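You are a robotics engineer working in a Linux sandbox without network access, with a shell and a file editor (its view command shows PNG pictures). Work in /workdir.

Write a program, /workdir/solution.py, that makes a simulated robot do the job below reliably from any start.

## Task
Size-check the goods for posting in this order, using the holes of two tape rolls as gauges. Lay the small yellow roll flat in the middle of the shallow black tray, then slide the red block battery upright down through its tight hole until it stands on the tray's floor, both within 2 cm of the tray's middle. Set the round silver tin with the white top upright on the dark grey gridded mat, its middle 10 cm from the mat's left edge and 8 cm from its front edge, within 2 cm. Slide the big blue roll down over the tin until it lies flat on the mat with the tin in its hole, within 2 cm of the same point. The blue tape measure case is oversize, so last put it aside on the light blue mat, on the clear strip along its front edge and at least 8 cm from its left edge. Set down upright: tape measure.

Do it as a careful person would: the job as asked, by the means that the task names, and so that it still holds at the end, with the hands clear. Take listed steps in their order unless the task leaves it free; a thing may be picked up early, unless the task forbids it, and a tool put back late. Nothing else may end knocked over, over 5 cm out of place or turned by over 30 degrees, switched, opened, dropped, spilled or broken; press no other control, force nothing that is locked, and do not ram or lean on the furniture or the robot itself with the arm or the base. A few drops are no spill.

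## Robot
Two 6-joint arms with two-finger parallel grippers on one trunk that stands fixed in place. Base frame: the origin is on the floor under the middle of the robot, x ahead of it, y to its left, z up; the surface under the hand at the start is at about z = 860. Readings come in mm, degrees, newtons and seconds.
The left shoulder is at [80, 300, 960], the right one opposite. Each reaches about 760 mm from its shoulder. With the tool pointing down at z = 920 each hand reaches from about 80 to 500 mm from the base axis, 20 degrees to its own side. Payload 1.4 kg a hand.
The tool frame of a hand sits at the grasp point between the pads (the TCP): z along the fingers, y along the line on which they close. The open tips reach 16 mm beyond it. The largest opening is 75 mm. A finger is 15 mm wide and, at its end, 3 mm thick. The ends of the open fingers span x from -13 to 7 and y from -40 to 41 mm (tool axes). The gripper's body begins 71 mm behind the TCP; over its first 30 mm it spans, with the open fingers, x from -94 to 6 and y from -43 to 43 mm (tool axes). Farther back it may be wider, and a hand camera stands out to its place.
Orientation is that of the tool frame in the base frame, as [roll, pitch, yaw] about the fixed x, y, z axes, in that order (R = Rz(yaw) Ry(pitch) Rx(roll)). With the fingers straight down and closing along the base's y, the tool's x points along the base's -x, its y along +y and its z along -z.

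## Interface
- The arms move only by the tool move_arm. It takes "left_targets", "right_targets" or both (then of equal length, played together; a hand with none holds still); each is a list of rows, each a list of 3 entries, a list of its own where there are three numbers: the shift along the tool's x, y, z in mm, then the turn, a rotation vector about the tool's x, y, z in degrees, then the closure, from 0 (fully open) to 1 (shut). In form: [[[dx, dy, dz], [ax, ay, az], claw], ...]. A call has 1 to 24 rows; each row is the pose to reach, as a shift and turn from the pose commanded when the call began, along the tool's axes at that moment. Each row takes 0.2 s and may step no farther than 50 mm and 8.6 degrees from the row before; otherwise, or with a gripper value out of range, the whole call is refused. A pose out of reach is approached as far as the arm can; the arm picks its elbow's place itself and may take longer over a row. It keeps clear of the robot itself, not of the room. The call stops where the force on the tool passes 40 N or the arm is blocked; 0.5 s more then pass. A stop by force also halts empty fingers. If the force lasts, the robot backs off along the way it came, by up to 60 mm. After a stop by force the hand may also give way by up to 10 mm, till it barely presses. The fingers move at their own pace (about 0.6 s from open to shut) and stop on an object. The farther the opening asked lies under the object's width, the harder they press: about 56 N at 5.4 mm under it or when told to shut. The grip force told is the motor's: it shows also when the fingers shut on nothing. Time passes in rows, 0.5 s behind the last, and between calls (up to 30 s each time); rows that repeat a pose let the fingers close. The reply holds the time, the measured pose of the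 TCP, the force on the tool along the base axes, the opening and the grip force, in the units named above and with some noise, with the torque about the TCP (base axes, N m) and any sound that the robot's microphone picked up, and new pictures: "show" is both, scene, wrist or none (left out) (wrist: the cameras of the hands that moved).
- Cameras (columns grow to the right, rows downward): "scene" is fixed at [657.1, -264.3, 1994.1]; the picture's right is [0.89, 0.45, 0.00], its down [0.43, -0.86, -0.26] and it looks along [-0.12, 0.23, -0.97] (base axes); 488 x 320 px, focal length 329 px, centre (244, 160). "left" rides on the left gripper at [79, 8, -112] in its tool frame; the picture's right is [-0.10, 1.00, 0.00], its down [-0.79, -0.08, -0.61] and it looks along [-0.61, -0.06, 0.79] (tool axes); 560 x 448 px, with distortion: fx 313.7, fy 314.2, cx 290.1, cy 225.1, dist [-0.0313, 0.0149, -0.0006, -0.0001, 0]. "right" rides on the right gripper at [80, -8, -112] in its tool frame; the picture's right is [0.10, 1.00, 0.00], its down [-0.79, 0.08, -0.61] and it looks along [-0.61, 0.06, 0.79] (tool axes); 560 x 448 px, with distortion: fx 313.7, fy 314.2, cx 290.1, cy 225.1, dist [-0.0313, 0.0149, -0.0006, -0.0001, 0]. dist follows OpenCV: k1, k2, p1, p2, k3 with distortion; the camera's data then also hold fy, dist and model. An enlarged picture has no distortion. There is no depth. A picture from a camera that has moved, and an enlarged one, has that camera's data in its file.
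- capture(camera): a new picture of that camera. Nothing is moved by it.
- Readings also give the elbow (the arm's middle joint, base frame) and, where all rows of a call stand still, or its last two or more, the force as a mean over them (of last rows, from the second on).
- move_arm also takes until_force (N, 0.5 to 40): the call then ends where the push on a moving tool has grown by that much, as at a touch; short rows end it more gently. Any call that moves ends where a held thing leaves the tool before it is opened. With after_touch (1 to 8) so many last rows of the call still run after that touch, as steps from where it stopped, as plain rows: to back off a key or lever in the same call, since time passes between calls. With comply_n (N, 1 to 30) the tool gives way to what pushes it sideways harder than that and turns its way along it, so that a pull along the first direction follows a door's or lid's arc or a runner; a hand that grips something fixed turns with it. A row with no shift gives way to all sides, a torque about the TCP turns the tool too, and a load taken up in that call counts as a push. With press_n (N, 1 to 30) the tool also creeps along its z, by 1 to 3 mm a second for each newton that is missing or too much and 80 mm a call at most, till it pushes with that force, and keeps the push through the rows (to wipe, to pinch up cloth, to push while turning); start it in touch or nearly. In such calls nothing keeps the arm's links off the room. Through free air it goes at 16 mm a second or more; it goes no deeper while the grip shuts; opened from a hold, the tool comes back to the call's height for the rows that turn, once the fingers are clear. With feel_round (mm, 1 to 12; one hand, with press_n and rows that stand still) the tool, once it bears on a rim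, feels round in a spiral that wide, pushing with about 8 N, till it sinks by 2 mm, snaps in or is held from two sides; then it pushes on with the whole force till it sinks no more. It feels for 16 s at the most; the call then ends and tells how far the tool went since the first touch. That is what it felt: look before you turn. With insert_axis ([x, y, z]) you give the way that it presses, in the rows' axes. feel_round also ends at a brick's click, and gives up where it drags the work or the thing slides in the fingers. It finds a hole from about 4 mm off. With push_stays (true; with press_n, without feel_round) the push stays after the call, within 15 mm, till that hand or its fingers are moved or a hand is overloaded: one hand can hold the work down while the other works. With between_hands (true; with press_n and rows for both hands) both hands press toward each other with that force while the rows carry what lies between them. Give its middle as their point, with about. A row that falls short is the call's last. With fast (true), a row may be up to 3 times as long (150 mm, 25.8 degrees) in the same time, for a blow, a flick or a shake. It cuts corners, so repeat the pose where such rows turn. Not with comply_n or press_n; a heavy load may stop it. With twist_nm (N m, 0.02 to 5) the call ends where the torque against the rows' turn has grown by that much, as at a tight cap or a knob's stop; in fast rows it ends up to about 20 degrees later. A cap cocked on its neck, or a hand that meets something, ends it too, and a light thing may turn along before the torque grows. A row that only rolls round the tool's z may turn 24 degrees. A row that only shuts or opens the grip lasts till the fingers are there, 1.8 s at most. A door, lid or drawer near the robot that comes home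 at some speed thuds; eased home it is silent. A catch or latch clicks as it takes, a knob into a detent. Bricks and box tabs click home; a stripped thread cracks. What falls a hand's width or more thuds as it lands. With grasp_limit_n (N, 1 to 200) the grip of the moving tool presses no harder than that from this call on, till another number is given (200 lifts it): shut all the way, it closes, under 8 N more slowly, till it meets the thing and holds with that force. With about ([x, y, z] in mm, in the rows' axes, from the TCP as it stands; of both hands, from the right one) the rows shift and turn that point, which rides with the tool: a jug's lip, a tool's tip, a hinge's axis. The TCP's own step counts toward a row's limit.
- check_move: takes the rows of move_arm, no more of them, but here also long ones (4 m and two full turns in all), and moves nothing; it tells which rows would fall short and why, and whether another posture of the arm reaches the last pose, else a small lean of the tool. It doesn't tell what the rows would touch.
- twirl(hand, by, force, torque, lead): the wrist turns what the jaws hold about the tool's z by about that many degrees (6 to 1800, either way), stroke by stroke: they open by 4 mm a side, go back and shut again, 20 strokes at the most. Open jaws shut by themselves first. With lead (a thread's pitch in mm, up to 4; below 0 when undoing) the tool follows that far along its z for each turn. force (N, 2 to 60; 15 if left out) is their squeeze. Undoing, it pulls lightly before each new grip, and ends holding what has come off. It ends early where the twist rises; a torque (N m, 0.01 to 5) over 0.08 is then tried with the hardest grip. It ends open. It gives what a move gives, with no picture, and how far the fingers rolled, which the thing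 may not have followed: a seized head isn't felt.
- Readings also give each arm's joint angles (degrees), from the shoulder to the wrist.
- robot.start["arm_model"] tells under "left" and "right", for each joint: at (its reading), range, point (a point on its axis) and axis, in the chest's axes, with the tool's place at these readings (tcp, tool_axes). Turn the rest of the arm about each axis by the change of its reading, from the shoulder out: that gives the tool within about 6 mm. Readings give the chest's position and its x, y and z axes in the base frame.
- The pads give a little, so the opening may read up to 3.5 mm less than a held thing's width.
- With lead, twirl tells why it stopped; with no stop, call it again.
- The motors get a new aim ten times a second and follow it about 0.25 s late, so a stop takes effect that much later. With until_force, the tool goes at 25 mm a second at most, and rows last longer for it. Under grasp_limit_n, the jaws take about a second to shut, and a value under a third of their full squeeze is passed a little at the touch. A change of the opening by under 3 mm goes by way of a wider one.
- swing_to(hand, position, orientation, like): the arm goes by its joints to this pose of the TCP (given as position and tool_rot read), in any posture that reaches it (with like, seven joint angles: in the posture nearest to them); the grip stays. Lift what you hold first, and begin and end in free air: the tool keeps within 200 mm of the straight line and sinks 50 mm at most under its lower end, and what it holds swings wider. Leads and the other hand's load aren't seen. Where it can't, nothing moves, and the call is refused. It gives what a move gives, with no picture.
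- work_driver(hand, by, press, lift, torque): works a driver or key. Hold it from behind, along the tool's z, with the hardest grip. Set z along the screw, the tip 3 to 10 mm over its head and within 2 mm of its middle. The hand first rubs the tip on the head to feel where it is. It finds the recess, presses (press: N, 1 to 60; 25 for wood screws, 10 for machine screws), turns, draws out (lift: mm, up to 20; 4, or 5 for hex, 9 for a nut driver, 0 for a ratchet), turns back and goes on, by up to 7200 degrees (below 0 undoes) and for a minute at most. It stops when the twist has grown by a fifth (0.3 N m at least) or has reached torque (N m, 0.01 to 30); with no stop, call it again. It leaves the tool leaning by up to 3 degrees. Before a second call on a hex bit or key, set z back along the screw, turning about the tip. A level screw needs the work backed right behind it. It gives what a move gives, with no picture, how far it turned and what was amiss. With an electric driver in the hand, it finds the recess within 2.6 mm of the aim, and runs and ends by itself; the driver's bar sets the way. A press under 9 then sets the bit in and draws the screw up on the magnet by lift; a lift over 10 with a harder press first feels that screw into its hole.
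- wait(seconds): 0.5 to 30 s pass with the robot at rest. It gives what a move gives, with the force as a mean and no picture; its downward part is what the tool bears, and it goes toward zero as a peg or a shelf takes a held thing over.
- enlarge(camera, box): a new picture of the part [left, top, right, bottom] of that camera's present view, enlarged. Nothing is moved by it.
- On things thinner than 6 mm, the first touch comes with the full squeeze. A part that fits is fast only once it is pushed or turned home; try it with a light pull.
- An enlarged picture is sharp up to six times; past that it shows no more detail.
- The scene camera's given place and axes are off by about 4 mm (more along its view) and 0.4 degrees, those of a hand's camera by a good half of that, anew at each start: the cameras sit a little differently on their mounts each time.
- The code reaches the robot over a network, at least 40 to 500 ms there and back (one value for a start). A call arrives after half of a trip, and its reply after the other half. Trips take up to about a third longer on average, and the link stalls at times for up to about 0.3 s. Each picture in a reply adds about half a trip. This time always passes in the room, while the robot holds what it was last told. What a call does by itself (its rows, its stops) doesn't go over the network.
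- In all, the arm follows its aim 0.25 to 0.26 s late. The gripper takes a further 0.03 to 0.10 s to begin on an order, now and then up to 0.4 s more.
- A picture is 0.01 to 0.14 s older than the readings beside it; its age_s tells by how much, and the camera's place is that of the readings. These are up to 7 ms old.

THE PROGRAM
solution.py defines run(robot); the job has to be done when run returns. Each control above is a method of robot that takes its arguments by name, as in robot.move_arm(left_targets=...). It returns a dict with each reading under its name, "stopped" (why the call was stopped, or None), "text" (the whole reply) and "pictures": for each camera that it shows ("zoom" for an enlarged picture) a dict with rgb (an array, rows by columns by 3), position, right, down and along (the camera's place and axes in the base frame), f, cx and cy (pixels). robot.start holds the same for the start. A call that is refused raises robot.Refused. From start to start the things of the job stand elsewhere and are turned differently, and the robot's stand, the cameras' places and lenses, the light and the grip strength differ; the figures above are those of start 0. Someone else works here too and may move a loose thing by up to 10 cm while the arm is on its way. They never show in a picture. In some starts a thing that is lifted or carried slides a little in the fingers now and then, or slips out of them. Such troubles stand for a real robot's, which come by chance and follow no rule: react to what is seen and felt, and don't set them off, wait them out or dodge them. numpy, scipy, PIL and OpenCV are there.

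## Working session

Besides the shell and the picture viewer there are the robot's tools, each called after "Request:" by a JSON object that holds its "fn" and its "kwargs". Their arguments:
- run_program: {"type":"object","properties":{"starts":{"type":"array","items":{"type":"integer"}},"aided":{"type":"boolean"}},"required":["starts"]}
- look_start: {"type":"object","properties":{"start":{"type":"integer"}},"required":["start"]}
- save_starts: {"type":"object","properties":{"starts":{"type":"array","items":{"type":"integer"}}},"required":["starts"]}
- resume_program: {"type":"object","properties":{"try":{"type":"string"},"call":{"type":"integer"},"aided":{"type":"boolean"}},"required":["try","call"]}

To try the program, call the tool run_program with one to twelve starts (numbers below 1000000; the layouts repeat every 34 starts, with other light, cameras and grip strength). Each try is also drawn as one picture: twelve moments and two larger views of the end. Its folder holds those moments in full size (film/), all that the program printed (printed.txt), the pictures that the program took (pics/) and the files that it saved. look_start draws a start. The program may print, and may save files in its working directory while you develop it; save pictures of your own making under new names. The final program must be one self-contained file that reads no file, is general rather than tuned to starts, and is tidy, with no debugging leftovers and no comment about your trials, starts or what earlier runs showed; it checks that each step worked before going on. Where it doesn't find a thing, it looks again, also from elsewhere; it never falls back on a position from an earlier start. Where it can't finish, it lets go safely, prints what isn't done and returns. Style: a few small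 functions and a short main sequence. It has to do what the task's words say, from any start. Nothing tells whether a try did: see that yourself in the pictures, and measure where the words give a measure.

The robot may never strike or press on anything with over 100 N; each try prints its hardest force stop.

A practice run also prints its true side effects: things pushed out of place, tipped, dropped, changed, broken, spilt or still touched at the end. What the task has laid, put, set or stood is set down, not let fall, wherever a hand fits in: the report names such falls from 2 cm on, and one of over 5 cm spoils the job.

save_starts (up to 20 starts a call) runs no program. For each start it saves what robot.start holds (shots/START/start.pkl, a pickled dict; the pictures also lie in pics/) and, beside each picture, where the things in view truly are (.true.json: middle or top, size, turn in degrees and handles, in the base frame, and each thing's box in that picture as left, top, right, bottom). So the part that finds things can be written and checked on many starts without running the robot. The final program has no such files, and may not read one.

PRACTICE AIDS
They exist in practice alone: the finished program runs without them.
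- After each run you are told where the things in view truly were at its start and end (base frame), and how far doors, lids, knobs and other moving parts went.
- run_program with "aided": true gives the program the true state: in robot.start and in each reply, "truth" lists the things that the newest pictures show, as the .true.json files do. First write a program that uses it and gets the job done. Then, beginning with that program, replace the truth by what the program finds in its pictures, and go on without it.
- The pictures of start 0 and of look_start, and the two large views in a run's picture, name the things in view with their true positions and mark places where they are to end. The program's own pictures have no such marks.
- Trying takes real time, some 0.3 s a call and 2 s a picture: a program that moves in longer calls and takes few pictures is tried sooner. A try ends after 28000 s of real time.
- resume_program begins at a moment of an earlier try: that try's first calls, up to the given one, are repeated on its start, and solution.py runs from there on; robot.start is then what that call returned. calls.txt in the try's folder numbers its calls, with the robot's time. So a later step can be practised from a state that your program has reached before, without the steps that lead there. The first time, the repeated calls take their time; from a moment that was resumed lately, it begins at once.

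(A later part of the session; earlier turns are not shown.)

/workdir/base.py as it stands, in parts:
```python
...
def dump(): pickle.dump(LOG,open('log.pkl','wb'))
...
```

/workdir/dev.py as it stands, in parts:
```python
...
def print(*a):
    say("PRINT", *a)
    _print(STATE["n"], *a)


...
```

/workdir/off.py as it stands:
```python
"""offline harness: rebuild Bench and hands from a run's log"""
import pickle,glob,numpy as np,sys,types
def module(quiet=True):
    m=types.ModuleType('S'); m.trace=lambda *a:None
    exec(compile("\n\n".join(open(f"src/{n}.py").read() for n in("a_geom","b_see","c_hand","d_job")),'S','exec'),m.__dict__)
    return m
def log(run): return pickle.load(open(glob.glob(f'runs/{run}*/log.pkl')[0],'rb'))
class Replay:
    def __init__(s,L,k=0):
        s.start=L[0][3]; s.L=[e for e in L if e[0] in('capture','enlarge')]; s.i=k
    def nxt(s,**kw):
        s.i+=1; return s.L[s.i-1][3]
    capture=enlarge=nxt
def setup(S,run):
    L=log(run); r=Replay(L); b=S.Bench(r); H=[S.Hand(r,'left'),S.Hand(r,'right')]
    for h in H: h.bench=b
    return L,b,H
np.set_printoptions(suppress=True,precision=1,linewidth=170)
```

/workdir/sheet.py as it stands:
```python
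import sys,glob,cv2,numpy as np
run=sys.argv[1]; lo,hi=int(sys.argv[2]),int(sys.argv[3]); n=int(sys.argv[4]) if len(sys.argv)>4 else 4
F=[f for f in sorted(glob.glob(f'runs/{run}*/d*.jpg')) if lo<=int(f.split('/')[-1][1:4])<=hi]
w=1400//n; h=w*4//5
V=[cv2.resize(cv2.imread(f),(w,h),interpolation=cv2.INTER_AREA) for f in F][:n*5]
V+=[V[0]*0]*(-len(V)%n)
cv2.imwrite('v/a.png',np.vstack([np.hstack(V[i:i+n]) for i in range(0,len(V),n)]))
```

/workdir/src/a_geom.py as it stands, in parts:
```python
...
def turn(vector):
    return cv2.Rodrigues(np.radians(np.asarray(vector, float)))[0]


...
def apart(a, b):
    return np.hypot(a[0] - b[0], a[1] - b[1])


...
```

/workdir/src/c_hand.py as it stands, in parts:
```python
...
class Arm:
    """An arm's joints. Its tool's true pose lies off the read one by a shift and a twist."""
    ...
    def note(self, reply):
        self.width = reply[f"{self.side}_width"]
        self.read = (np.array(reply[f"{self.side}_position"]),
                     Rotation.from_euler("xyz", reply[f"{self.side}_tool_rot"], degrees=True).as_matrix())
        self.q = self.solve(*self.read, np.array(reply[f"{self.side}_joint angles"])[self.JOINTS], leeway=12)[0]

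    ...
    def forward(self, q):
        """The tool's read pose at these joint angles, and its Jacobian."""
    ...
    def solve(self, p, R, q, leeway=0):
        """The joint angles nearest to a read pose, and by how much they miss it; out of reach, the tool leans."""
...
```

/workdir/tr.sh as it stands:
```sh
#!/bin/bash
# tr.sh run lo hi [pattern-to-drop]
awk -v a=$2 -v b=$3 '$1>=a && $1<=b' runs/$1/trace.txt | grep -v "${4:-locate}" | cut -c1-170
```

```bash
cd /workdir; ./tr.sh 011_start14 0 130 "locate\|    at\|load foot\|look"; python3 sheet.py 011_start14 14 112 4
```

```text
  14 find tray 1.00 [476.2 -57.7 860. ] 90 map-true [-3.8  2.3  0. ] yaw -90.0 tilt 0
  14 find yellow roll 1.00 [ 475.3 -194.9  860. ] 0 map-true [-3.7  2.1  0. ] yaw -76.0 tilt 0
  14 find battery 0.99 [ 546.2 -337.3  860. ] 10 map-true [-3.8  1.7  0. ] yaw 10.0 tilt 0
  14 find tin 1.00 [478.3 248.1 860. ] 0 map-true [-2.7  2.1  0. ] yaw 32.0 tilt 0
  14 find blue roll 1.00 [487.3 106.5 860. ] 0 map-true [-3.7  2.5  0. ] yaw 172.0 tilt 0
  14 find tape measure 0.83 [ 469.7 -338.4  860. ] 1 map-true [-4.3  0.6  0. ] yaw -179.0 tilt 1
  14 plan yellow roll [(4.0, 'r', 25, 14), (4.0, 'r', 30, 14), (7.0, 'r', 20, 14)]
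  18 find yellow roll 0.31 [ 475.3 -194.7  860. ] 0 map-true [-3.7  2.3  0. ] yaw -76.0 tilt 0
  18 PRINT the yellow roll is not where it was
  33 plan yellow roll [(7.0, 'r', 20, 44), (7.0, 'r', 25, 44), (8.0, 'r', 35, 14)]
  37 find yellow roll 0.00 [ 474.9 -194.9  860. ] 0 map-true [-29.1  48.1   0. ] yaw -75.0 tilt 0
  37 PRINT the yellow roll is not where it was
  52 find yellow roll 1.00 [ 500.5 -241.1  860. ] 0 map-true [-3.5  1.9  0. ] yaw -75.0 tilt 0
  52 plan yellow roll [(5.0, 'r', 20, -7), (5.0, 'r', 15, -7), (5.0, 'r', 25, -7)]
  55 find yellow roll 0.70 [ 500.6 -240.8  860. ] 0 map-true [-3.4  2.2  0. ] yaw -75.0 tilt 0
  61 hold [ 3.5  0.  20.8] up [-19.4   0.1 -53.9] width 60.4
  62 travel bulge 0 foot height 35
  71 down 0.1 5.0
  87 find yellow roll 0.99 [476.7 -51.4 863. ] 15 map-true [-3.3  2.6 -1. ] yaw -53.0 tilt 0
  87 plan battery [(41.0, 'r', 25, 10), (43.0, 'r', 15, 10), (44.0, 'r', 20, 10)]
  90 find battery 0.61 [ 555.  -335.4  860. ] -173 map-true [5.  3.6 0. ] yaw 10.0 tilt 0
  98 fit battery 0.37 [ 554.2 -334.8  860. ] lean [0. 0.] map-true [ 4.2  3.2 -1. ] tilt 1
  98 hold [15.9  0.  38.8] up [-24.4   0.  -51.9] width 16.3
 100 travel bulge 0 foot height 37
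 104 fit battery 0.97 [479.  -55.3 886.9] lean [-0.3  0.7] map-true [ 4.   6.7 -8.1] tilt 1
 104 find yellow roll 0.70 [477. -51. 863.] 15 map-true [-3.  3. -1.] yaw -53.0 tilt 0
 106 fit battery 0.97 [476.  -50.3 887.2] lean [-0.1 -0. ] map-true [ 4.   6.7 -7.8] tilt 1
 106 find yellow roll 0.68 [477.1 -51.1 863. ] 0 map-true [-2.9  2.9 -1. ] yaw -53.0 tilt 0
 116 down 11.0 8.0
 118 fit battery 0.97 [464.3 -56.4 877.7] lean [2.6 1.5] map-true [ 2.3  6.6 -8.3] tilt 3
 118 find yellow roll 0.73 [477.  -50.9 863. ] 0 map-true [-3.   3.1 -1. ] yaw -53.0 tilt 0
 122 fit battery 0.98 [475.7 -50.3 883.5] lean [0.3 0.2] map-true [ 3.7  6.7 -8.5] tilt 0
 122 find yellow roll 0.69 [477. -51. 863.] 0 map-true [-3.  3. -1.] yaw -53.0 tilt 0
```

View /workdir/v/a.png

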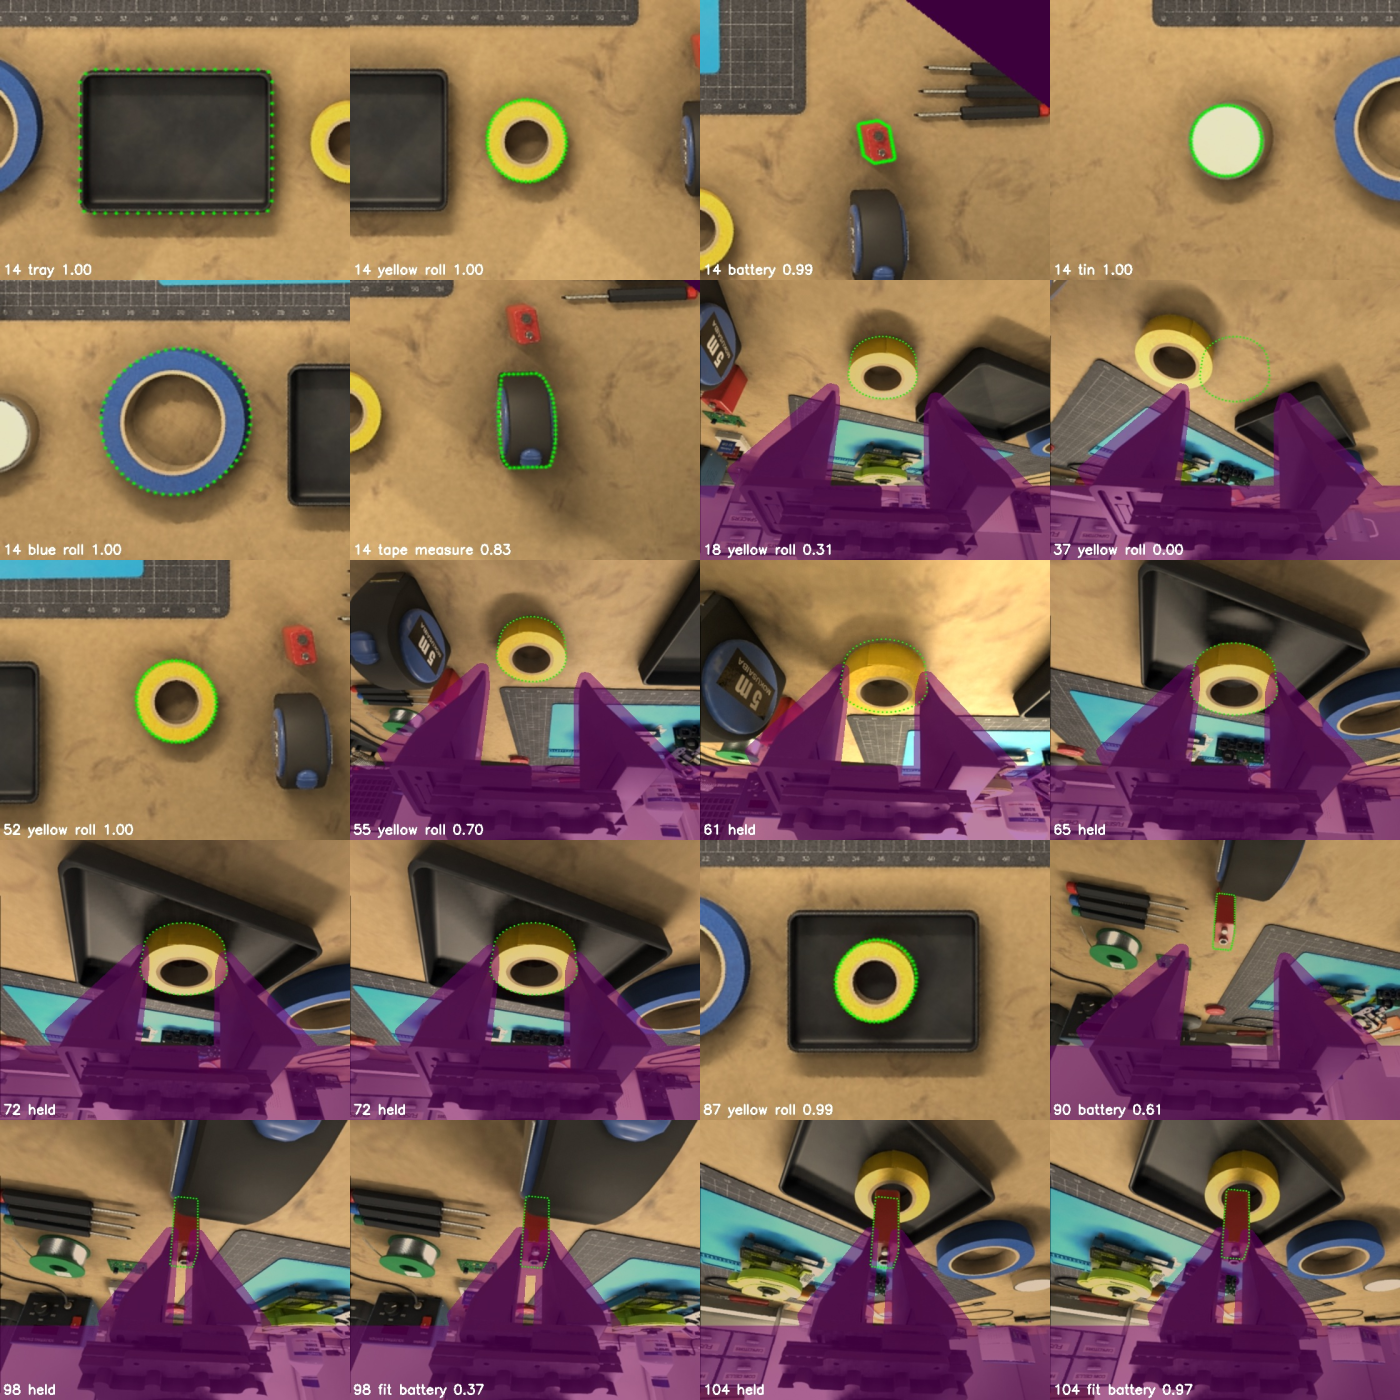

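```bash
cd /workdir; cat > lag2.py <<'E'
from off import *
S=module()
def table(run,side):
    L=log(run); r=Replay(L); h=S.Arm(r,side)
    P,R,_=h.forward(h.q); out=[]
    for name,n,kw,rep in [e for e in L if e[0]=='move_arm']:
        if side+'_targets' not in kw: continue
        rows=kw[side+'_targets']; row=rows[-1]
        P=P+R@row[0]; R=R@S.turn(row[1]); h.note(rep)
        if rep['stopped']: P,R=h.read
        qc,m=h.solve(P,R,h.q,leeway=12)
        J=h.forward(h.q)[2].copy(); J[:3]/=1000; J[3:]/=50
        tau=J.T@np.append(rep[side+'_contact_force'],rep[side+'_moment'])
        out.append((n,len(rows),P.copy(),h.read[0],h.q.copy(),qc,tau,h.width,rep['clock']))
    return out,h
if __name__=='__main__':
    T,h=table(sys.argv[1],sys.argv[2]); lo,hi=int(sys.argv[3]),int(sys.argv[4])
    np.set_printoptions(precision=2)
    A=[t for t in T if t[4][2]>50 and t[7]>40 and t[7]not in() and t[0]<lo]
    lag=np.array([t[5]-t[4] for t in A]); tau=np.array([t[6] for t in A])
    for j in range(6):
        k=np.polyfit(lag[:,j],tau[:,j],1); print(j,k,np.corrcoef(lag[:,j],tau[:,j])[0,1].round(2),lag[:,j].std().round(2))
    np.set_printoptions(precision=1)
    for n,k,P,p,q,qc,tau,w,c in T:
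        if lo<=n<=hi: print(n,k,'%.1f'%c,'cmd',P,'c-r',P-p,'q',q[1:4],'qc',qc[1:4],'lag',(qc-q)[1:4],'tau',np.round(tau[1:4]*10)/10)
E
python3 lag2.py 011_start22 left 146 157;python3 lag2.py 011_start22 left 189 203 | tail -n +7
```

```text
0 [-0.77 -0.03] -0.44 0.16
1 [-0.31 -0.32] -0.19 0.73
2 [-2.06 -0.01] -0.66 0.49
3 [1.21 0.37] 0.5 0.45
4 [-0.15  0.  ] -0.37 0.25
5 [-0.06  0.01] -0.25 0.17
146 4 222.2 cmd [474.3 173.9 923.9] c-r [ 5.6 -2.2 12.3] q [ 13.9 109.8  20.1] qc [ 13.1 108.7  20.2] lag [-0.8 -1.1  0.1] tau [1.2 1.1 0.3]
147 2 223.5 cmd [472.4 174.4 939.2] c-r [ 5.7 -2.8 11.8] q [ 12.6 107.4  24.1] qc [ 12.  106.2  24.1] lag [-0.6 -1.2 -0. ] tau [1.4 1.3 0.4]
148 18 227.9 cmd [656.5 259.5 935. ] c-r [3.8 0.1 2.1] q [55.3 39.  49. ] qc [56.5 36.5 49.9] lag [ 1.2 -2.5  0.9] tau [1.8 2.6 2.3]
151 2 230.2 cmd [656.5 259.5 935. ] c-r [3.7 0.  2.2] q [55.4 38.9 49. ] qc [56.5 36.5 49.9] lag [ 1.1 -2.5  0.9] tau [2.4 3.1 2.6]
152 1 231.9 cmd [664.5 266.6 934.5] c-r [2.7 0.2 0.6] q [57.4 35.4 49.3] qc [57.5 35.4 48.6] lag [ 0.1 -0.  -0.7] tau [ 0.2 -0.2 -0.4]
153 1 232.9 cmd [660.5 261.5 933.2] c-r [ 5.4 -3.2 20.2] q [57.4 39.2 48. ] qc [56.2 37.9 47.8] lag [-1.2 -1.3 -0.2] tau [-0.8 -2.3 -2.4]
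154 4 234.4 cmd [660.5 261.5 933.2] c-r [ 5.5 -3.1 20.3] q [57.4 39.3 47.9] qc [56.2 37.9 47.8] lag [-1.1 -1.4 -0.2] tau [-0.2 -1.4 -1.7]
155 4 236.1 cmd [658.2 261.6 940. ] c-r [ 3.2 -2.5  2.9] q [59.1 30.5 54.5] qc [59.7 29.1 54.6] lag [ 0.6 -1.4  0.1] tau [2.7 3.4 3.1]
156 20 240.9 cmd [483.1 175.  916.6] c-r [ 1.9 -2.7 -1.5] q [ 14.9 107.6  19.9] qc [ 15.4 107.3  19.5] lag [ 0.6 -0.3 -0.4] tau [-0.6 -0.3 -0. ]
157 2 242.1 cmd [483.1 175.  916.6] c-r [ 2.  -2.7 -1.4] q [ 14.8 107.6  19.9] qc [ 15.4 107.3  19.5] lag [ 0.6 -0.3 -0.4] tau [-0.8 -0.7 -0.2]
189 4 290.1 cmd [479.5 171.1 924.2] c-r [ 4.8 -2.9 10.6] q [ 17.9 102.2  27.8] qc [ 17.1 101.5  27.5] lag [-0.8 -0.7 -0.3] tau [1.3 1.1 0.3]
190 2 291.3 cmd [478.  171.4 939.8] c-r [ 4.3 -3.8 11.6] q [17.1 99.9 31.3] qc [16.2 99.  31.2] lag [-0.8 -0.9 -0.1] tau [1.6 1.2 0.2]
191 17 295.5 cmd [644.9 257.9 934.9] c-r [4.6 0.8 6.6] q [57.1 35.1 55.3] qc [57.7 32.9 55.7] lag [ 0.6 -2.2  0.4] tau [0.6 0.4 0.2]
194 2 297.8 cmd [644.9 257.9 934.9] c-r [4.6 0.7 6.7] q [57.1 35.1 55.2] qc [57.7 32.9 55.7] lag [ 0.6 -2.2  0.5] tau [0.8 0.9 0.7]
195 1 299.4 cmd [650.3 263.5 938.7] c-r [ 0.1  0.4 -8.5] q [59.4 27.2 58.3] qc [62.2 23.2 60.7] lag [ 2.8 -4.   2.4] tau [0.8 1.3 1.4]
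196 2 300.9 cmd [646.1 261.9 923.7] c-r [-0.8 -0.8 -3.6] q [63.8 22.  62.1] qc [64.5 21.4 62.6] lag [ 0.6 -0.6  0.5] tau [1.6 2.1 2.2]
197 1 302.0 cmd [645.9 261.3 928.7] c-r [ 2.6 -1.7 12.4] q [63.2 25.2 60.9] qc [62.3 24.8 60.7] lag [-1.  -0.4 -0.2] tau [1.5 1.1 0.5]
198 4 303.5 cmd [645.9 261.3 928.7] c-r [ 2.6 -1.3 12.1] q [63.4 24.9 61.1] qc [62.3 24.8 60.7] lag [-1.1 -0.2 -0.4] tau [-0.1 -0.7 -1.1]
199 4 305.1 cmd [643.1 261.5 949.8] c-r [ 9.2 -1.2 28. ] q [67.3 15.1 69.1] qc [65.4 13.7 67.8] lag [-1.9 -1.4 -1.3] tau [1.7 1.1 0.4]
200 2 306.3 cmd [650.6 262.2 962.9] c-r [ 4.4 -0.7 13.4] q [64.2 16.4 65.6] qc [63.4 15.7 64.9] lag [-0.8 -0.7 -0.7] tau [0.9 0.7 0.4]
201 4 308.0 cmd [650.6 262.2 962.9] c-r [ 4.3 -0.7 12.9] q [63.8 17.2 65.2] qc [63.3 16.  64.7] lag [-0.5 -1.2 -0.5] tau [1.2 0.7 0.1]
202 17 312.2 cmd [499.2 168.4 940.7] c-r [ 2.5 -3.8  8.6] q [20.2 95.4 30.6] qc [19.2 95.6 29.6] lag [-1.   0.2 -1. ] tau [ 0.  -1.4 -1.2]
203 2 313.3 cmd [499.2 168.4 940.7] c-r [ 2.5 -3.8  8.7] q [20.3 95.4 30.6] qc [19.2 95.6 29.6] lag [-1.   0.2 -1. ] tau [-0.1 -1.4 -1.1]
```

```bash
cd /workdir; cat > lag3.py <<'E'
from lag2 import *
import os
np.set_printoptions(precision=2)
ALL=[]
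for run in sorted(glob.glob('runs/01[01]_*')):
    run=os.path.basename(run)
    for side in('left','right'):
        T,h=table(run,side); D=[]
        for a,b in zip(T[:-1],T[1:]):
            dq=b[4]-a[4]; lag=b[5]-b[4]
            loaded=b[7]<66 and abs(b[7]-46)>2 and abs(b[7]-54)>1.5
            if b[1]<=8 and b[3][0]>300:
                D.append([*dq,*lag,b[4][2],b[7],S.apart(b[3],h.pivots[0]),b[1],b[0]])
        ALL.append((run,side,np.array(D)))
pickle.dump(ALL,open('lag3.pkl','wb'))
E
python3 lag3.py; cat > lag4.py <<'E'
import pickle,numpy as np
np.set_printoptions(precision=2,suppress=True,linewidth=170)
ALL=pickle.load(open('lag3.pkl','rb'))
for run,side,D in ALL:
    out=[]
    for lo,hi in((10,48),(48,75),(75,140)):
        m=(np.abs(D[:,1])>0.4)&(np.abs(D[:,2])>0.4)&(D[:,12]>lo)&(D[:,12]<hi)&(np.abs(D[:,13]-32)>1.5)
        d=D[m]
        if len(d)<6: out.append(' '*38); continue
        y=d[:,7]+d[:,8]/2
        X=np.c_[np.ones(len(d)),np.sign(d[:,1]),np.sign(d[:,2])/2]
        k=np.linalg.solve(X.T@X+np.diag([0,0,0.5]),X.T@y+[0,0,0.25]); out.append("n%2d c%5.2f f2 %5.2f f3 %5.2f rms %.2f "%(len(d),*k,(y-X@k).std()))
    print(run[4:].ljust(8),side[0],*out,sep='|')
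E
python3 lag4.py
```

```text
start0  |l|n 9 c-0.46 f2  0.57 f3  0.50 rms 0.73 |                                      |n 8 c-0.38 f2  0.65 f3  0.96 rms 0.09 
start0  |r|                                      |                                      |                                      
start1  |l|n 6 c-0.21 f2  0.96 f3  0.50 rms 0.37 |                                      |n 8 c-0.28 f2  0.90 f3  0.50 rms 0.08 
start1  |r|                                      |                                      |n 7 c-0.14 f2  0.76 f3  0.50 rms 0.08 
start2  |l|n13 c-0.45 f2  0.86 f3  0.21 rms 0.31 |                                      |n 8 c-0.37 f2  0.66 f3  0.78 rms 0.10 
start2  |r|n11 c 0.18 f2  0.66 f3  0.50 rms 0.55 |n 6 c 0.14 f2  0.66 f3  0.16 rms 0.22 |n 8 c-0.12 f2  0.66 f3  0.50 rms 0.13 
start4  |l|n10 c-0.49 f2  0.49 f3  0.50 rms 0.52 |                                      |n 6 c-0.33 f2  0.61 f3  0.77 rms 0.13 
start4  |r|                                      |                                      |n 7 c-0.24 f2  0.70 f3  0.51 rms 0.12 
start14 |l|n 7 c-0.96 f2  0.91 f3  0.50 rms 0.29 |                                      |n 8 c-0.69 f2  0.99 f3  0.23 rms 0.10 
start14 |r|n22 c 4.56 f2  0.73 f3  0.50 rms 2.61 |n19 c 2.64 f2 -0.46 f3 -1.68 rms 4.07 |n33 c-0.04 f2  1.09 f3  2.61 rms 2.25 
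start22 |l|n15 c-0.61 f2  0.77 f3  0.50 rms 0.74 |                                      |n16 c-0.26 f2  0.83 f3  0.35 rms 0.17 
start22 |r|                                      |n 6 c 0.96 f2 -0.34 f3  0.60 rms 0.11 |n 6 c-0.12 f2  0.65 f3  0.67 rms 0.13 
start4  |l|n 8 c-0.45 f2  0.55 f3  0.50 rms 0.43 |                                      |n 8 c-0.35 f2  0.67 f3  0.74 rms 0.10 
start4  |r|                                      |n 6 c 0.20 f2  0.26 f3  0.50 rms 1.14 |n 6 c-0.26 f2  0.65 f3  0.48 rms 0.13 
start5  |l|                                      |                                      |n15 c 0.07 f2  0.72 f3  0.72 rms 0.27 
start5  |r|                                      |n13 c 0.53 f2  0.04 f3  0.47 rms 0.60 |                                      
start8  |l|n18 c-0.46 f2  0.60 f3 -0.22 rms 0.24 |                                      |n12 c 0.03 f2  0.77 f3  0.44 rms 0.41 
start8  |r|                                      |n10 c 0.09 f2  0.55 f3  0.50 rms 0.44 |                                      
start9  |l|                                      |                                      |n 8 c-0.30 f2  0.64 f3  0.87 rms 0.08 
start9  |r|n 6 c-0.22 f2  0.74 f3  0.50 rms 0.27 |                                      |n 9 c-0.29 f2  0.79 f3  0.41 rms 0.13 
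```

```bash
cd /workdir; ./tr.sh 011_start14 528 562 "locate\|    at\|load foot"; echo; ./tr.sh 011_start5 100 180 "locate\|    at\|look"; ./tr.sh 011_start5 268 292 "locate"; ./tr.sh 011_start9 158 175 "locate\|    at"; python3 - <<'E'
import glob,cv2,numpy as np
F=[sorted(glob.glob(f'/workdir/runs/{r}/d{n:03d}_*.jpg'))[0] for r,n in(('011_start14',543),('011_start14',561),('011_start5',103),('011_start5',144),('011_start5',161),('011_start5',274)) if glob.glob(f'/workdir/runs/{r}/d{n:03d}_*.jpg')]
V=[cv2.resize(cv2.imread(f),(466,373)) for f in F]; V+=[V[0]*0]*(-len(V)%3)
cv2.imwrite('/workdir/v/a.png',np.vstack([np.hstack(V[i:i+3]) for i in range(0,len(V),3)]))
E
```

```text
 540 find tray 0.56 [643.2 249.4 863. ] 0 map-true [128.2 449.4   3. ] yaw -90.0 tilt 0
 540 plan tape measure [(73.0, 'r', 45, 1), (77.0, 'r', 40, 1), (79.0, 'r', 50, 1)]
 543 look right NOFIX shift [-13.7 -10.   11. ] twist [-0.3  1.2 -1.2]
 543 find tape measure 0.52 [ 481.8 -346.1  860. ] 1 map-true [ 7.8 -7.1  0. ] yaw -179.0 tilt 1
 543 PRINT the tape measure is not where it was
 558 find tray 0.56 [643.2 249.4 863. ] 0 map-true [128.2 449.4   3. ] yaw -90.0 tilt 0
 558 find tape measure 0.83 [ 469.5 -338.1  860. ] 1 map-true [-4.5  0.9  0. ] yaw -179.0 tilt 1
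 558 plan tape measure [(73.0, 'r', 45, 1), (77.0, 'r', 40, 1), (79.0, 'r', 50, 1)]
 561 look right NOFIX shift [-13.7 -10.   11. ] twist [-0.3  1.2 -1.2]
 561 find tape measure 0.55 [ 481.9 -346.1  860. ] 2 map-true [ 7.9 -7.1  0. ] yaw -179.0 tilt 1
 561 PRINT the tape measure is not where it was

 100 plan tin [(5.0, 'l', 35, 7), (8.0, 'l', 40, 7), (12.0, 'l', 30, 7)]
 103 find tin 0.94 [499.7 404.6 860. ] 0 map-true [-4.3  5.6  0. ] yaw -152.0 tilt 0
 103 PRINT the tin is not where it was
 117 find tin 1.00 [500.7 404.5 860. ] 0 map-true [-3.3  5.5  0. ] yaw -152.0 tilt 0
 117 plan tin [(5.0, 'l', 35, 13), (8.0, 'l', 40, 13), (15.0, 'l', 45, 13)]
 120 find tin 0.93 [498.8 403.  860. ] 0 map-true [-5.2  4.   0. ] yaw -152.0 tilt 0
 125   load foot [498.3 402.5 858.1] map-true [-5.7  5.5 -1.9] tilt 0
 125 hold [ 7.3  0.  19.5] up [-32.8   0.2 -47. ] width 58.8
 127 travel bulge 0 foot height 21
 128 STOP stopped in row 12 (left hand): the held thing left the tool; the commanded pose is now the measured one | ['clock: 184.1', 'stopped in row 12 (left hand): the h
 128 PRINT the left arm was stopped: stopped in row 12 (left hand): the held thing left the tool; the commanded pose is now the measured one
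 141 find tin 0.99 [558.7 361.1 860. ] 0 map-true [-3.3  6.1  1. ] yaw -156.0 tilt 3
 141 plan tin [(5.0, 'l', 35, 7), (8.0, 'l', 40, 7), (15.0, 'l', 45, 7)]
 144 find tin 0.46 [557.2 358.9 860. ] 0 map-true [-4.8  3.9  1. ] yaw -156.0 tilt 3
 144 PRINT the tin is not where it was
 158 plan tin [(5.0, 'l', 35, 7), (8.0, 'l', 40, 7), (15.0, 'l', 45, 7)]
 161 find tin 0.48 [556.1 359.3 860. ] 0 map-true [-5.9  4.3  1. ] yaw -156.0 tilt 3
 161 PRINT the tin is not where it was
 175 plan tin [(5.0, 'l', 35, 7), (8.0, 'l', 40, 7), (15.0, 'l', 45, 7)]
 178 find tin 0.51 [555.5 359.9 860. ] 0 map-true [-6.5  4.9  1. ] yaw -156.0 tilt 3
 268     at [ 483.1 -360.1  923.9] [-66.   59.8] err [-0.9  1.7 -1.3] [0.6 0.6 0.4] F [0.4, 0.7, -4.8] w 31.7 J3 101
 268 travel bulge 0 foot height 22
 270     at [ 628.9 -133.8  925.9] [74.2 58.6] err [ 4.5 -5.6 -1.3] [-2.3 -0.7 -1.5] F [7.4, -0.4, -0.4] w 31.7 J3 44
 271 look right fix shift [-9.1 -1.6  3.2] twist [ 1.8 -0.2  0.7]
 271   load foot [ 632.8 -133.8  879. ] map-true [-1.2 -2.8  4. ] tilt 7
 272     at [ 622.5 -127.7  914.9] [75.6 59.8] err [-1.9  0.5 -6.4] [-0.6  1.2 -0. ] F [-2.9, -0.4, -1.6] w 31.7 J3 20
 273     at [ 629.3 -127.8  930.5] [75.7 61.3] err [4.9 0.4 9.2] [ 0.1 -2.3  0. ] F [7.0, 1.2, -2.0] w 31.7 J3 24
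 274     at [ 621.2 -127.7  912.2] [75.8 60.6] err [-3.2  0.5 -9.1] [0.3 1.4 0.2] F [7.9, -0.1, -3.0] w 31.7 J3 25
 275     at [ 622.5 -127.3  916.2] [75.8 60.7] err [-1.9  0.9 -5.1] [0.3 0.8 0.1] F [-5.3, -0.8, -3.7] w 31.7 J3 25
 276     at [ 624.9 -127.5  923.5] [75.9 60.9] err [0.5 0.7 2.2] [ 0.2 -0.5  0.2] F [7.9, 0.2, -4.9] w 31.7 J3 23
 277     at [ 624.5 -128.5  927.6] [75.8 61. ] err [-0.4 -1.   7.1] [-0.  -0.5 -0.1] F [-12.6, -0.4, -4.2] w 31.7 J3 26
 278     at [ 625.8 -128.2  933.2] [75.8 61.4] err [1.3 0.3 8.6] [ 0.1 -1.1 -0. ] F [-0.7, 0.4, -4.1] w 31.7 J3 28
 279     at [ 625.3 -128.4  932.2] [75.7 61.4] err [-0.5 -0.2  2. ] [-0.  -0.1 -0.1] F [-8.5, 0.1, -4.9] w 31.7 J3 30
 280     at [ 624.6 -128.4  932. ] [75.7 61.6] err [-0.7  0.   2.8] [ 0.1 -0.3 -0. ] F [-0.4, -0.2, -4.5] w 31.7 J3 33
 281     at [ 625.6 -128.2  932.8] [75.8 61.8] err [1.  0.2 3.8] [ 0.  -0.6  0.1] F [13.4, -0.4, -2.6] w 31.7 J3 34
 281 down 23.5 5.0
 281 PRINT something is under the tape measure
 282 travel bulge 0 foot height 27
 284     at [ 482.6 -364.6  929.3] [-7.9 59.5] err [2.6 2.9 6. ] [0.4 1.1 1.3] F [4.6, 0.2, -3.2] w 31.7 J3 132
 285 look right fix shift [-10.9   2.3   9.1] twist [ 0.  -2.3  2.3]
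 285   load foot [ 490.  -360.1  890.2] map-true [-5.   1.9 16.2] tilt 3
 286     at [ 481.6 -366.7  920.7] [-9.1 61.1] err [1.5 0.7 3.5] [ 0.3 -0.5  0. ] F [-0.1, -1.3, 1.4] w 31.7 J3 133
 287     at [ 483.6 -367.   920. ] [-9.  61.7] err [ 2.  -0.3  2.3] [-0.  -0.6  0.1] F [0.1, -0.8, 0.3] w 31.7 J3 133
 288     at [ 485.2 -367.2  919.7] [-9.2 62.4] err [ 1.6 -0.2  2.7] [-0.2 -0.7 -0.2] F [-1.6, -0.9, 0.2] w 31.7 J3 134
 289     at [ 487.2 -367.9  918.8] [-9.2 63.2] err [ 2.  -0.7  2.1] [-0.2 -0.8  0. ] F [1.0, 0.4, 2.4] w 31.7 J3 134
 290     at [ 482.9 -367.1  920.1] [-9.1 62. ] err [2.8 0.3 4.3] [-0.3 -1.4  0.1] F [1.5, -0.9, -5.1] w 31.7 J3 134
 291     at [ 484.3 -367.1  919.6] [-9.  62.2] err [1.4 0.  2.5] [-0.3 -0.2  0.1] F [-0.3, -0.5, 2.5] w 31.7 J3 134
 291 down 14.4 5.0
 291 PRINT something is under the tape measure
 292 travel bulge 0 foot height 18
 164 find blue roll 1.00 [706.4 300.6 862. ] 15 map-true [ -0.6 -16.4   0. ] yaw -62.0 tilt 0
 164 plan tape measure []
 164 plan tape measure []
 171 PRINT not in place: tape measure
```

View /workdir/v/a.png

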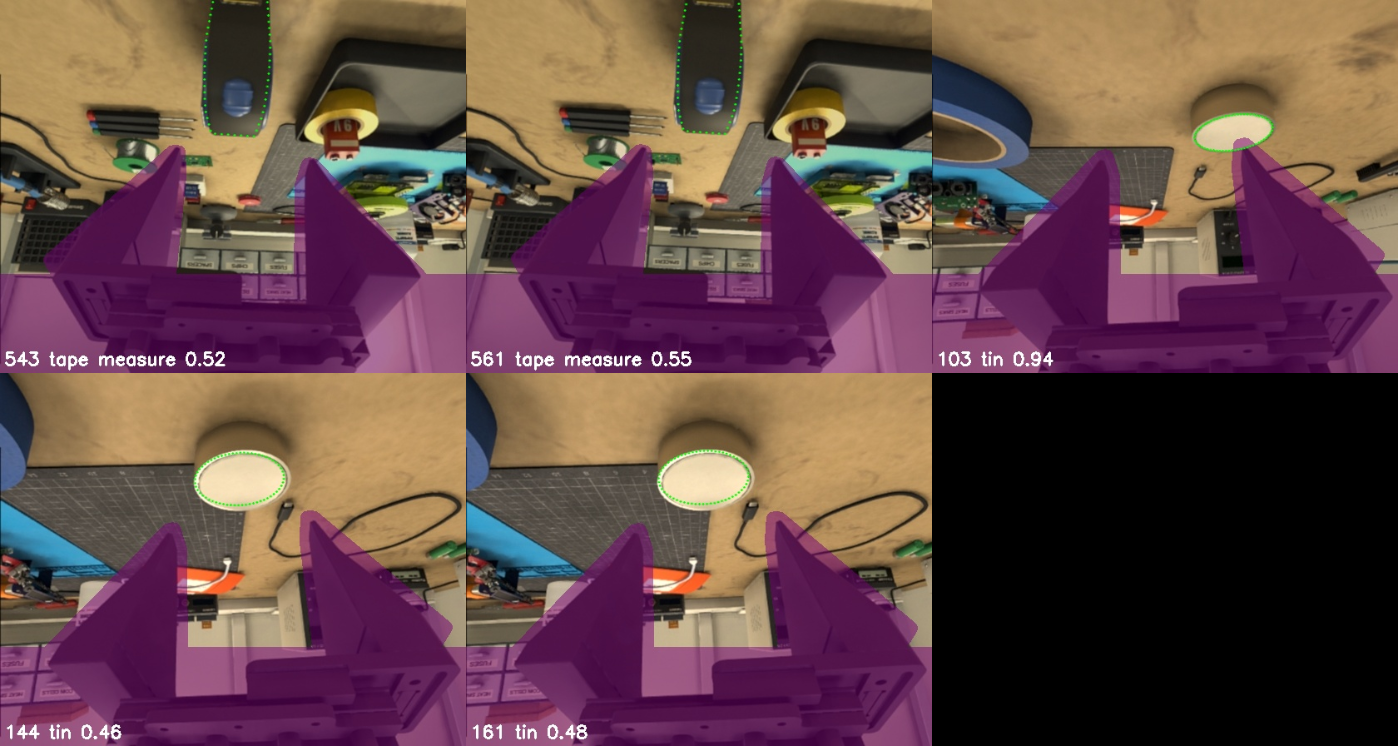

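```bash
cd /workdir && ls && wc -l src/*.py && cat src/a_geom.py
```

```text
__pycache__
an1.py
an2.py
base.py
dev.py
ed.py
exp1.py
exp2.py
exp3.py
jd.py
jfit.py
kin.py
lag.py
lag2.py
lag3.pkl
lag3.py
lag4.py
mk.sh
off.py
pics
res1.pkl
runs
sheet.py
shots
sim0.py
sim1.py
solution.py
src
src_v1
start0
t1.py
t10.py
t11.py
t2.py
t3.py
t4.py
t5.py
t6.py
t7.py
t8.py
t9.py
tab.py
tr.sh
v
vis.py
  144 src/a_geom.py
  335 src/b_see.py
  216 src/c_hand.py
  284 src/d_job.py
  979 total
"""Gauges a battery and a tin with two tape rolls and puts the oversize tape measure aside.

The scene camera gives a top view of the bench. Hand pictures are matched to that view to get the
true pose of a hand, and the outlines of the things are fitted in both. Units are mm and degrees.
"""
import copy

import cv2
import numpy as np
from scipy import ndimage
from scipy.spatial.transform import Rotation

BENCH, TRAY_FLOOR, GREY_MAT, BLUE_MAT = 860.0, 863.0, 862.0, 864.0
NEAR, FAR, RIGHT, LEFT = 260, 860, -620, 560
WORK_AREA = (320, 800, -530, 470)
WOOD = np.array([170.0, 135.0, 88.0])
UP = np.array([0.0, 0.0, 1.0])


class Trouble(Exception):
    """A step went otherwise than planned."""


# ---------------------------------------------------------------- geometry

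def turn(vector):
    return cv2.Rodrigues(np.radians(np.asarray(vector, float)))[0]


def turn_of(R):
    return Rotation.from_matrix(R).as_rotvec(degrees=True)


def wrap(angle, period=360):
    return (angle + period / 2) % period - period / 2


def bearing(v):
    return np.degrees(np.arctan2(v[1], v[0]))


def apart(a, b):
    return np.hypot(a[0] - b[0], a[1] - b[1])


def aim(heading, tilt):
    """Tool axes with level jaws, the fingers leaning from straight down toward the heading."""
    return turn(heading * UP) @ turn([0, -tilt, 0]) @ np.diag([-1.0, 1.0, -1.0])


def angles_of(R):
    heading = bearing(R[:, 1]) - 90
    finger = turn(-heading * UP) @ R[:, 2]
    return heading, np.degrees(np.arctan2(finger[0], -finger[2]))


def prism(length, width, radius, heights):
    """Corner points of an upright block with rounded edges; a cylinder at the largest radius."""
    a = np.radians(np.arange(0, 360, 7.5) + 3.75)
    x = np.sign(np.cos(a)) * (length / 2 - radius) + radius * np.cos(a)
    y = np.sign(np.sin(a)) * (width / 2 - radius) + radius * np.sin(a)
    return np.vstack([np.column_stack([x, y, np.full_like(x, z)]) for z in heights])


def case_points():
    """The tape measure: an arch with a raised disc on either side."""
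    c, s = np.cos(np.radians(np.arange(0, 360, 10))), np.sin(np.radians(np.arange(0, 360, 10)))
    arch = [*zip(34.2 * np.sign(c[:19]) * np.abs(c[:19]) ** 0.75, 23.7 + 42.8 * s[:19]), (-34.2, 0), (34.2, 0)]
    return np.array([[x, y, z] for side, half in ((arch, 14.4), (zip(26 * c, 30 + 26 * s), 18))
                     for x, z in side for y in (-half, half)])


def finger_points(opening, side):
    """Corners of a finger in the tool frame."""
    corners = [(7, 16, 3), (-8, 16, 3), (-50, -37, 20), (7, -60, 28), (-60, -60, 28)]
    return np.array([[x, side * (opening / 2 + t), z] for x, z, thick in corners for t in (0, thick)])


def hand_points(opening):
    """Points on the edges of the fingers, the gripper's body and its camera, in the tool frame."""
    edges = [np.linspace(f[i], f[j], 14) for f in (finger_points(opening, 1), finger_points(opening, -1))
             for i, j in ((0, 6), (1, 7), (2, 4), (3, 5), (1, 3))]
    body = [[x, y, z] for x in (-94, -45, 7) for y in np.linspace(-60, 60, 7) for z in (-57, -100)]
    box = np.array([[a, b, c] for a in (-14, 0, 14) for b in (-22, -7, 7, 22) for c in (-28, -14, 0)])
    camera = box @ turn([0, -37.7, 0]).T + [80, 0, -112]
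    return np.vstack([*edges, body, camera])


class Camera:
    """A picture with its place, axes and lens."""

    def __init__(self, shot):
        self.rgb = shot["rgb"].astype(np.float32)
        self.p = np.array(shot["position"], float)
        self.R = Rotation.from_matrix(np.column_stack([shot["right"], shot["down"], shot["along"]])).as_matrix()
        self.f = np.array([shot["f"], shot.get("fy", shot["f"])])
        self.centre = np.array([shot["cx"], shot["cy"]]) - 0.5
        self.k = np.array(shot.get("dist", [0, 0]))
        self.free = np.ones(self.rgb.shape[:2], bool)

    def placed(self, p, R):
        other = copy.copy(self)
        other.p, other.R = p, R
        return other

    def bulge(self, u):
        r2 = np.minimum((u ** 2).sum(-1, keepdims=True), 2)
        return 1 + self.k[0] * r2 + self.k[1] * r2 ** 2

    def project(self, points):
        d = (points - self.p) @ self.R
        u = d[..., :2] / np.maximum(d[..., 2:], 5)
        return u * self.bulge(u) * self.f + self.centre

    def rays(self, pixels):
        u = seen = (pixels - self.centre) / self.f
        for _ in range(3):
            u = seen / self.bulge(u)
        return np.concatenate([u, np.ones_like(u[..., :1])], -1) @ self.R.T

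    def on_level(self, rays, z):
        return self.p + rays * (z - self.p[2]) / np.minimum(rays[..., 2:], -0.01)

    def pixels(self):
        rows, columns = self.free.shape
        return np.dstack(np.meshgrid(np.arange(columns), np.arange(rows))).astype(float)

    def covered(self, points, grow=0):
        """The pixels that a convex body takes up."""
        mask = np.zeros(self.free.shape, np.uint8)
        cv2.fillConvexPoly(mask, cv2.convexHull(np.round(self.project(points)).astype(np.int32)), 1)
        return grown(mask, grow)


def grown(mask, by):
    """A mask widened by so many pixels, or narrowed for a negative number."""
    disc = cv2.getStructuringElement(cv2.MORPH_ELLIPSE, (2 * abs(int(by)) + 1,) * 2)
    return (cv2.dilate if by > 0 else cv2.erode)(mask.astype(np.uint8), disc) > 0


def sample(image, pixels, mode=cv2.INTER_LINEAR):
    return cv2.remap(image.astype(np.float32), pixels.astype(np.float32), None, mode)
```

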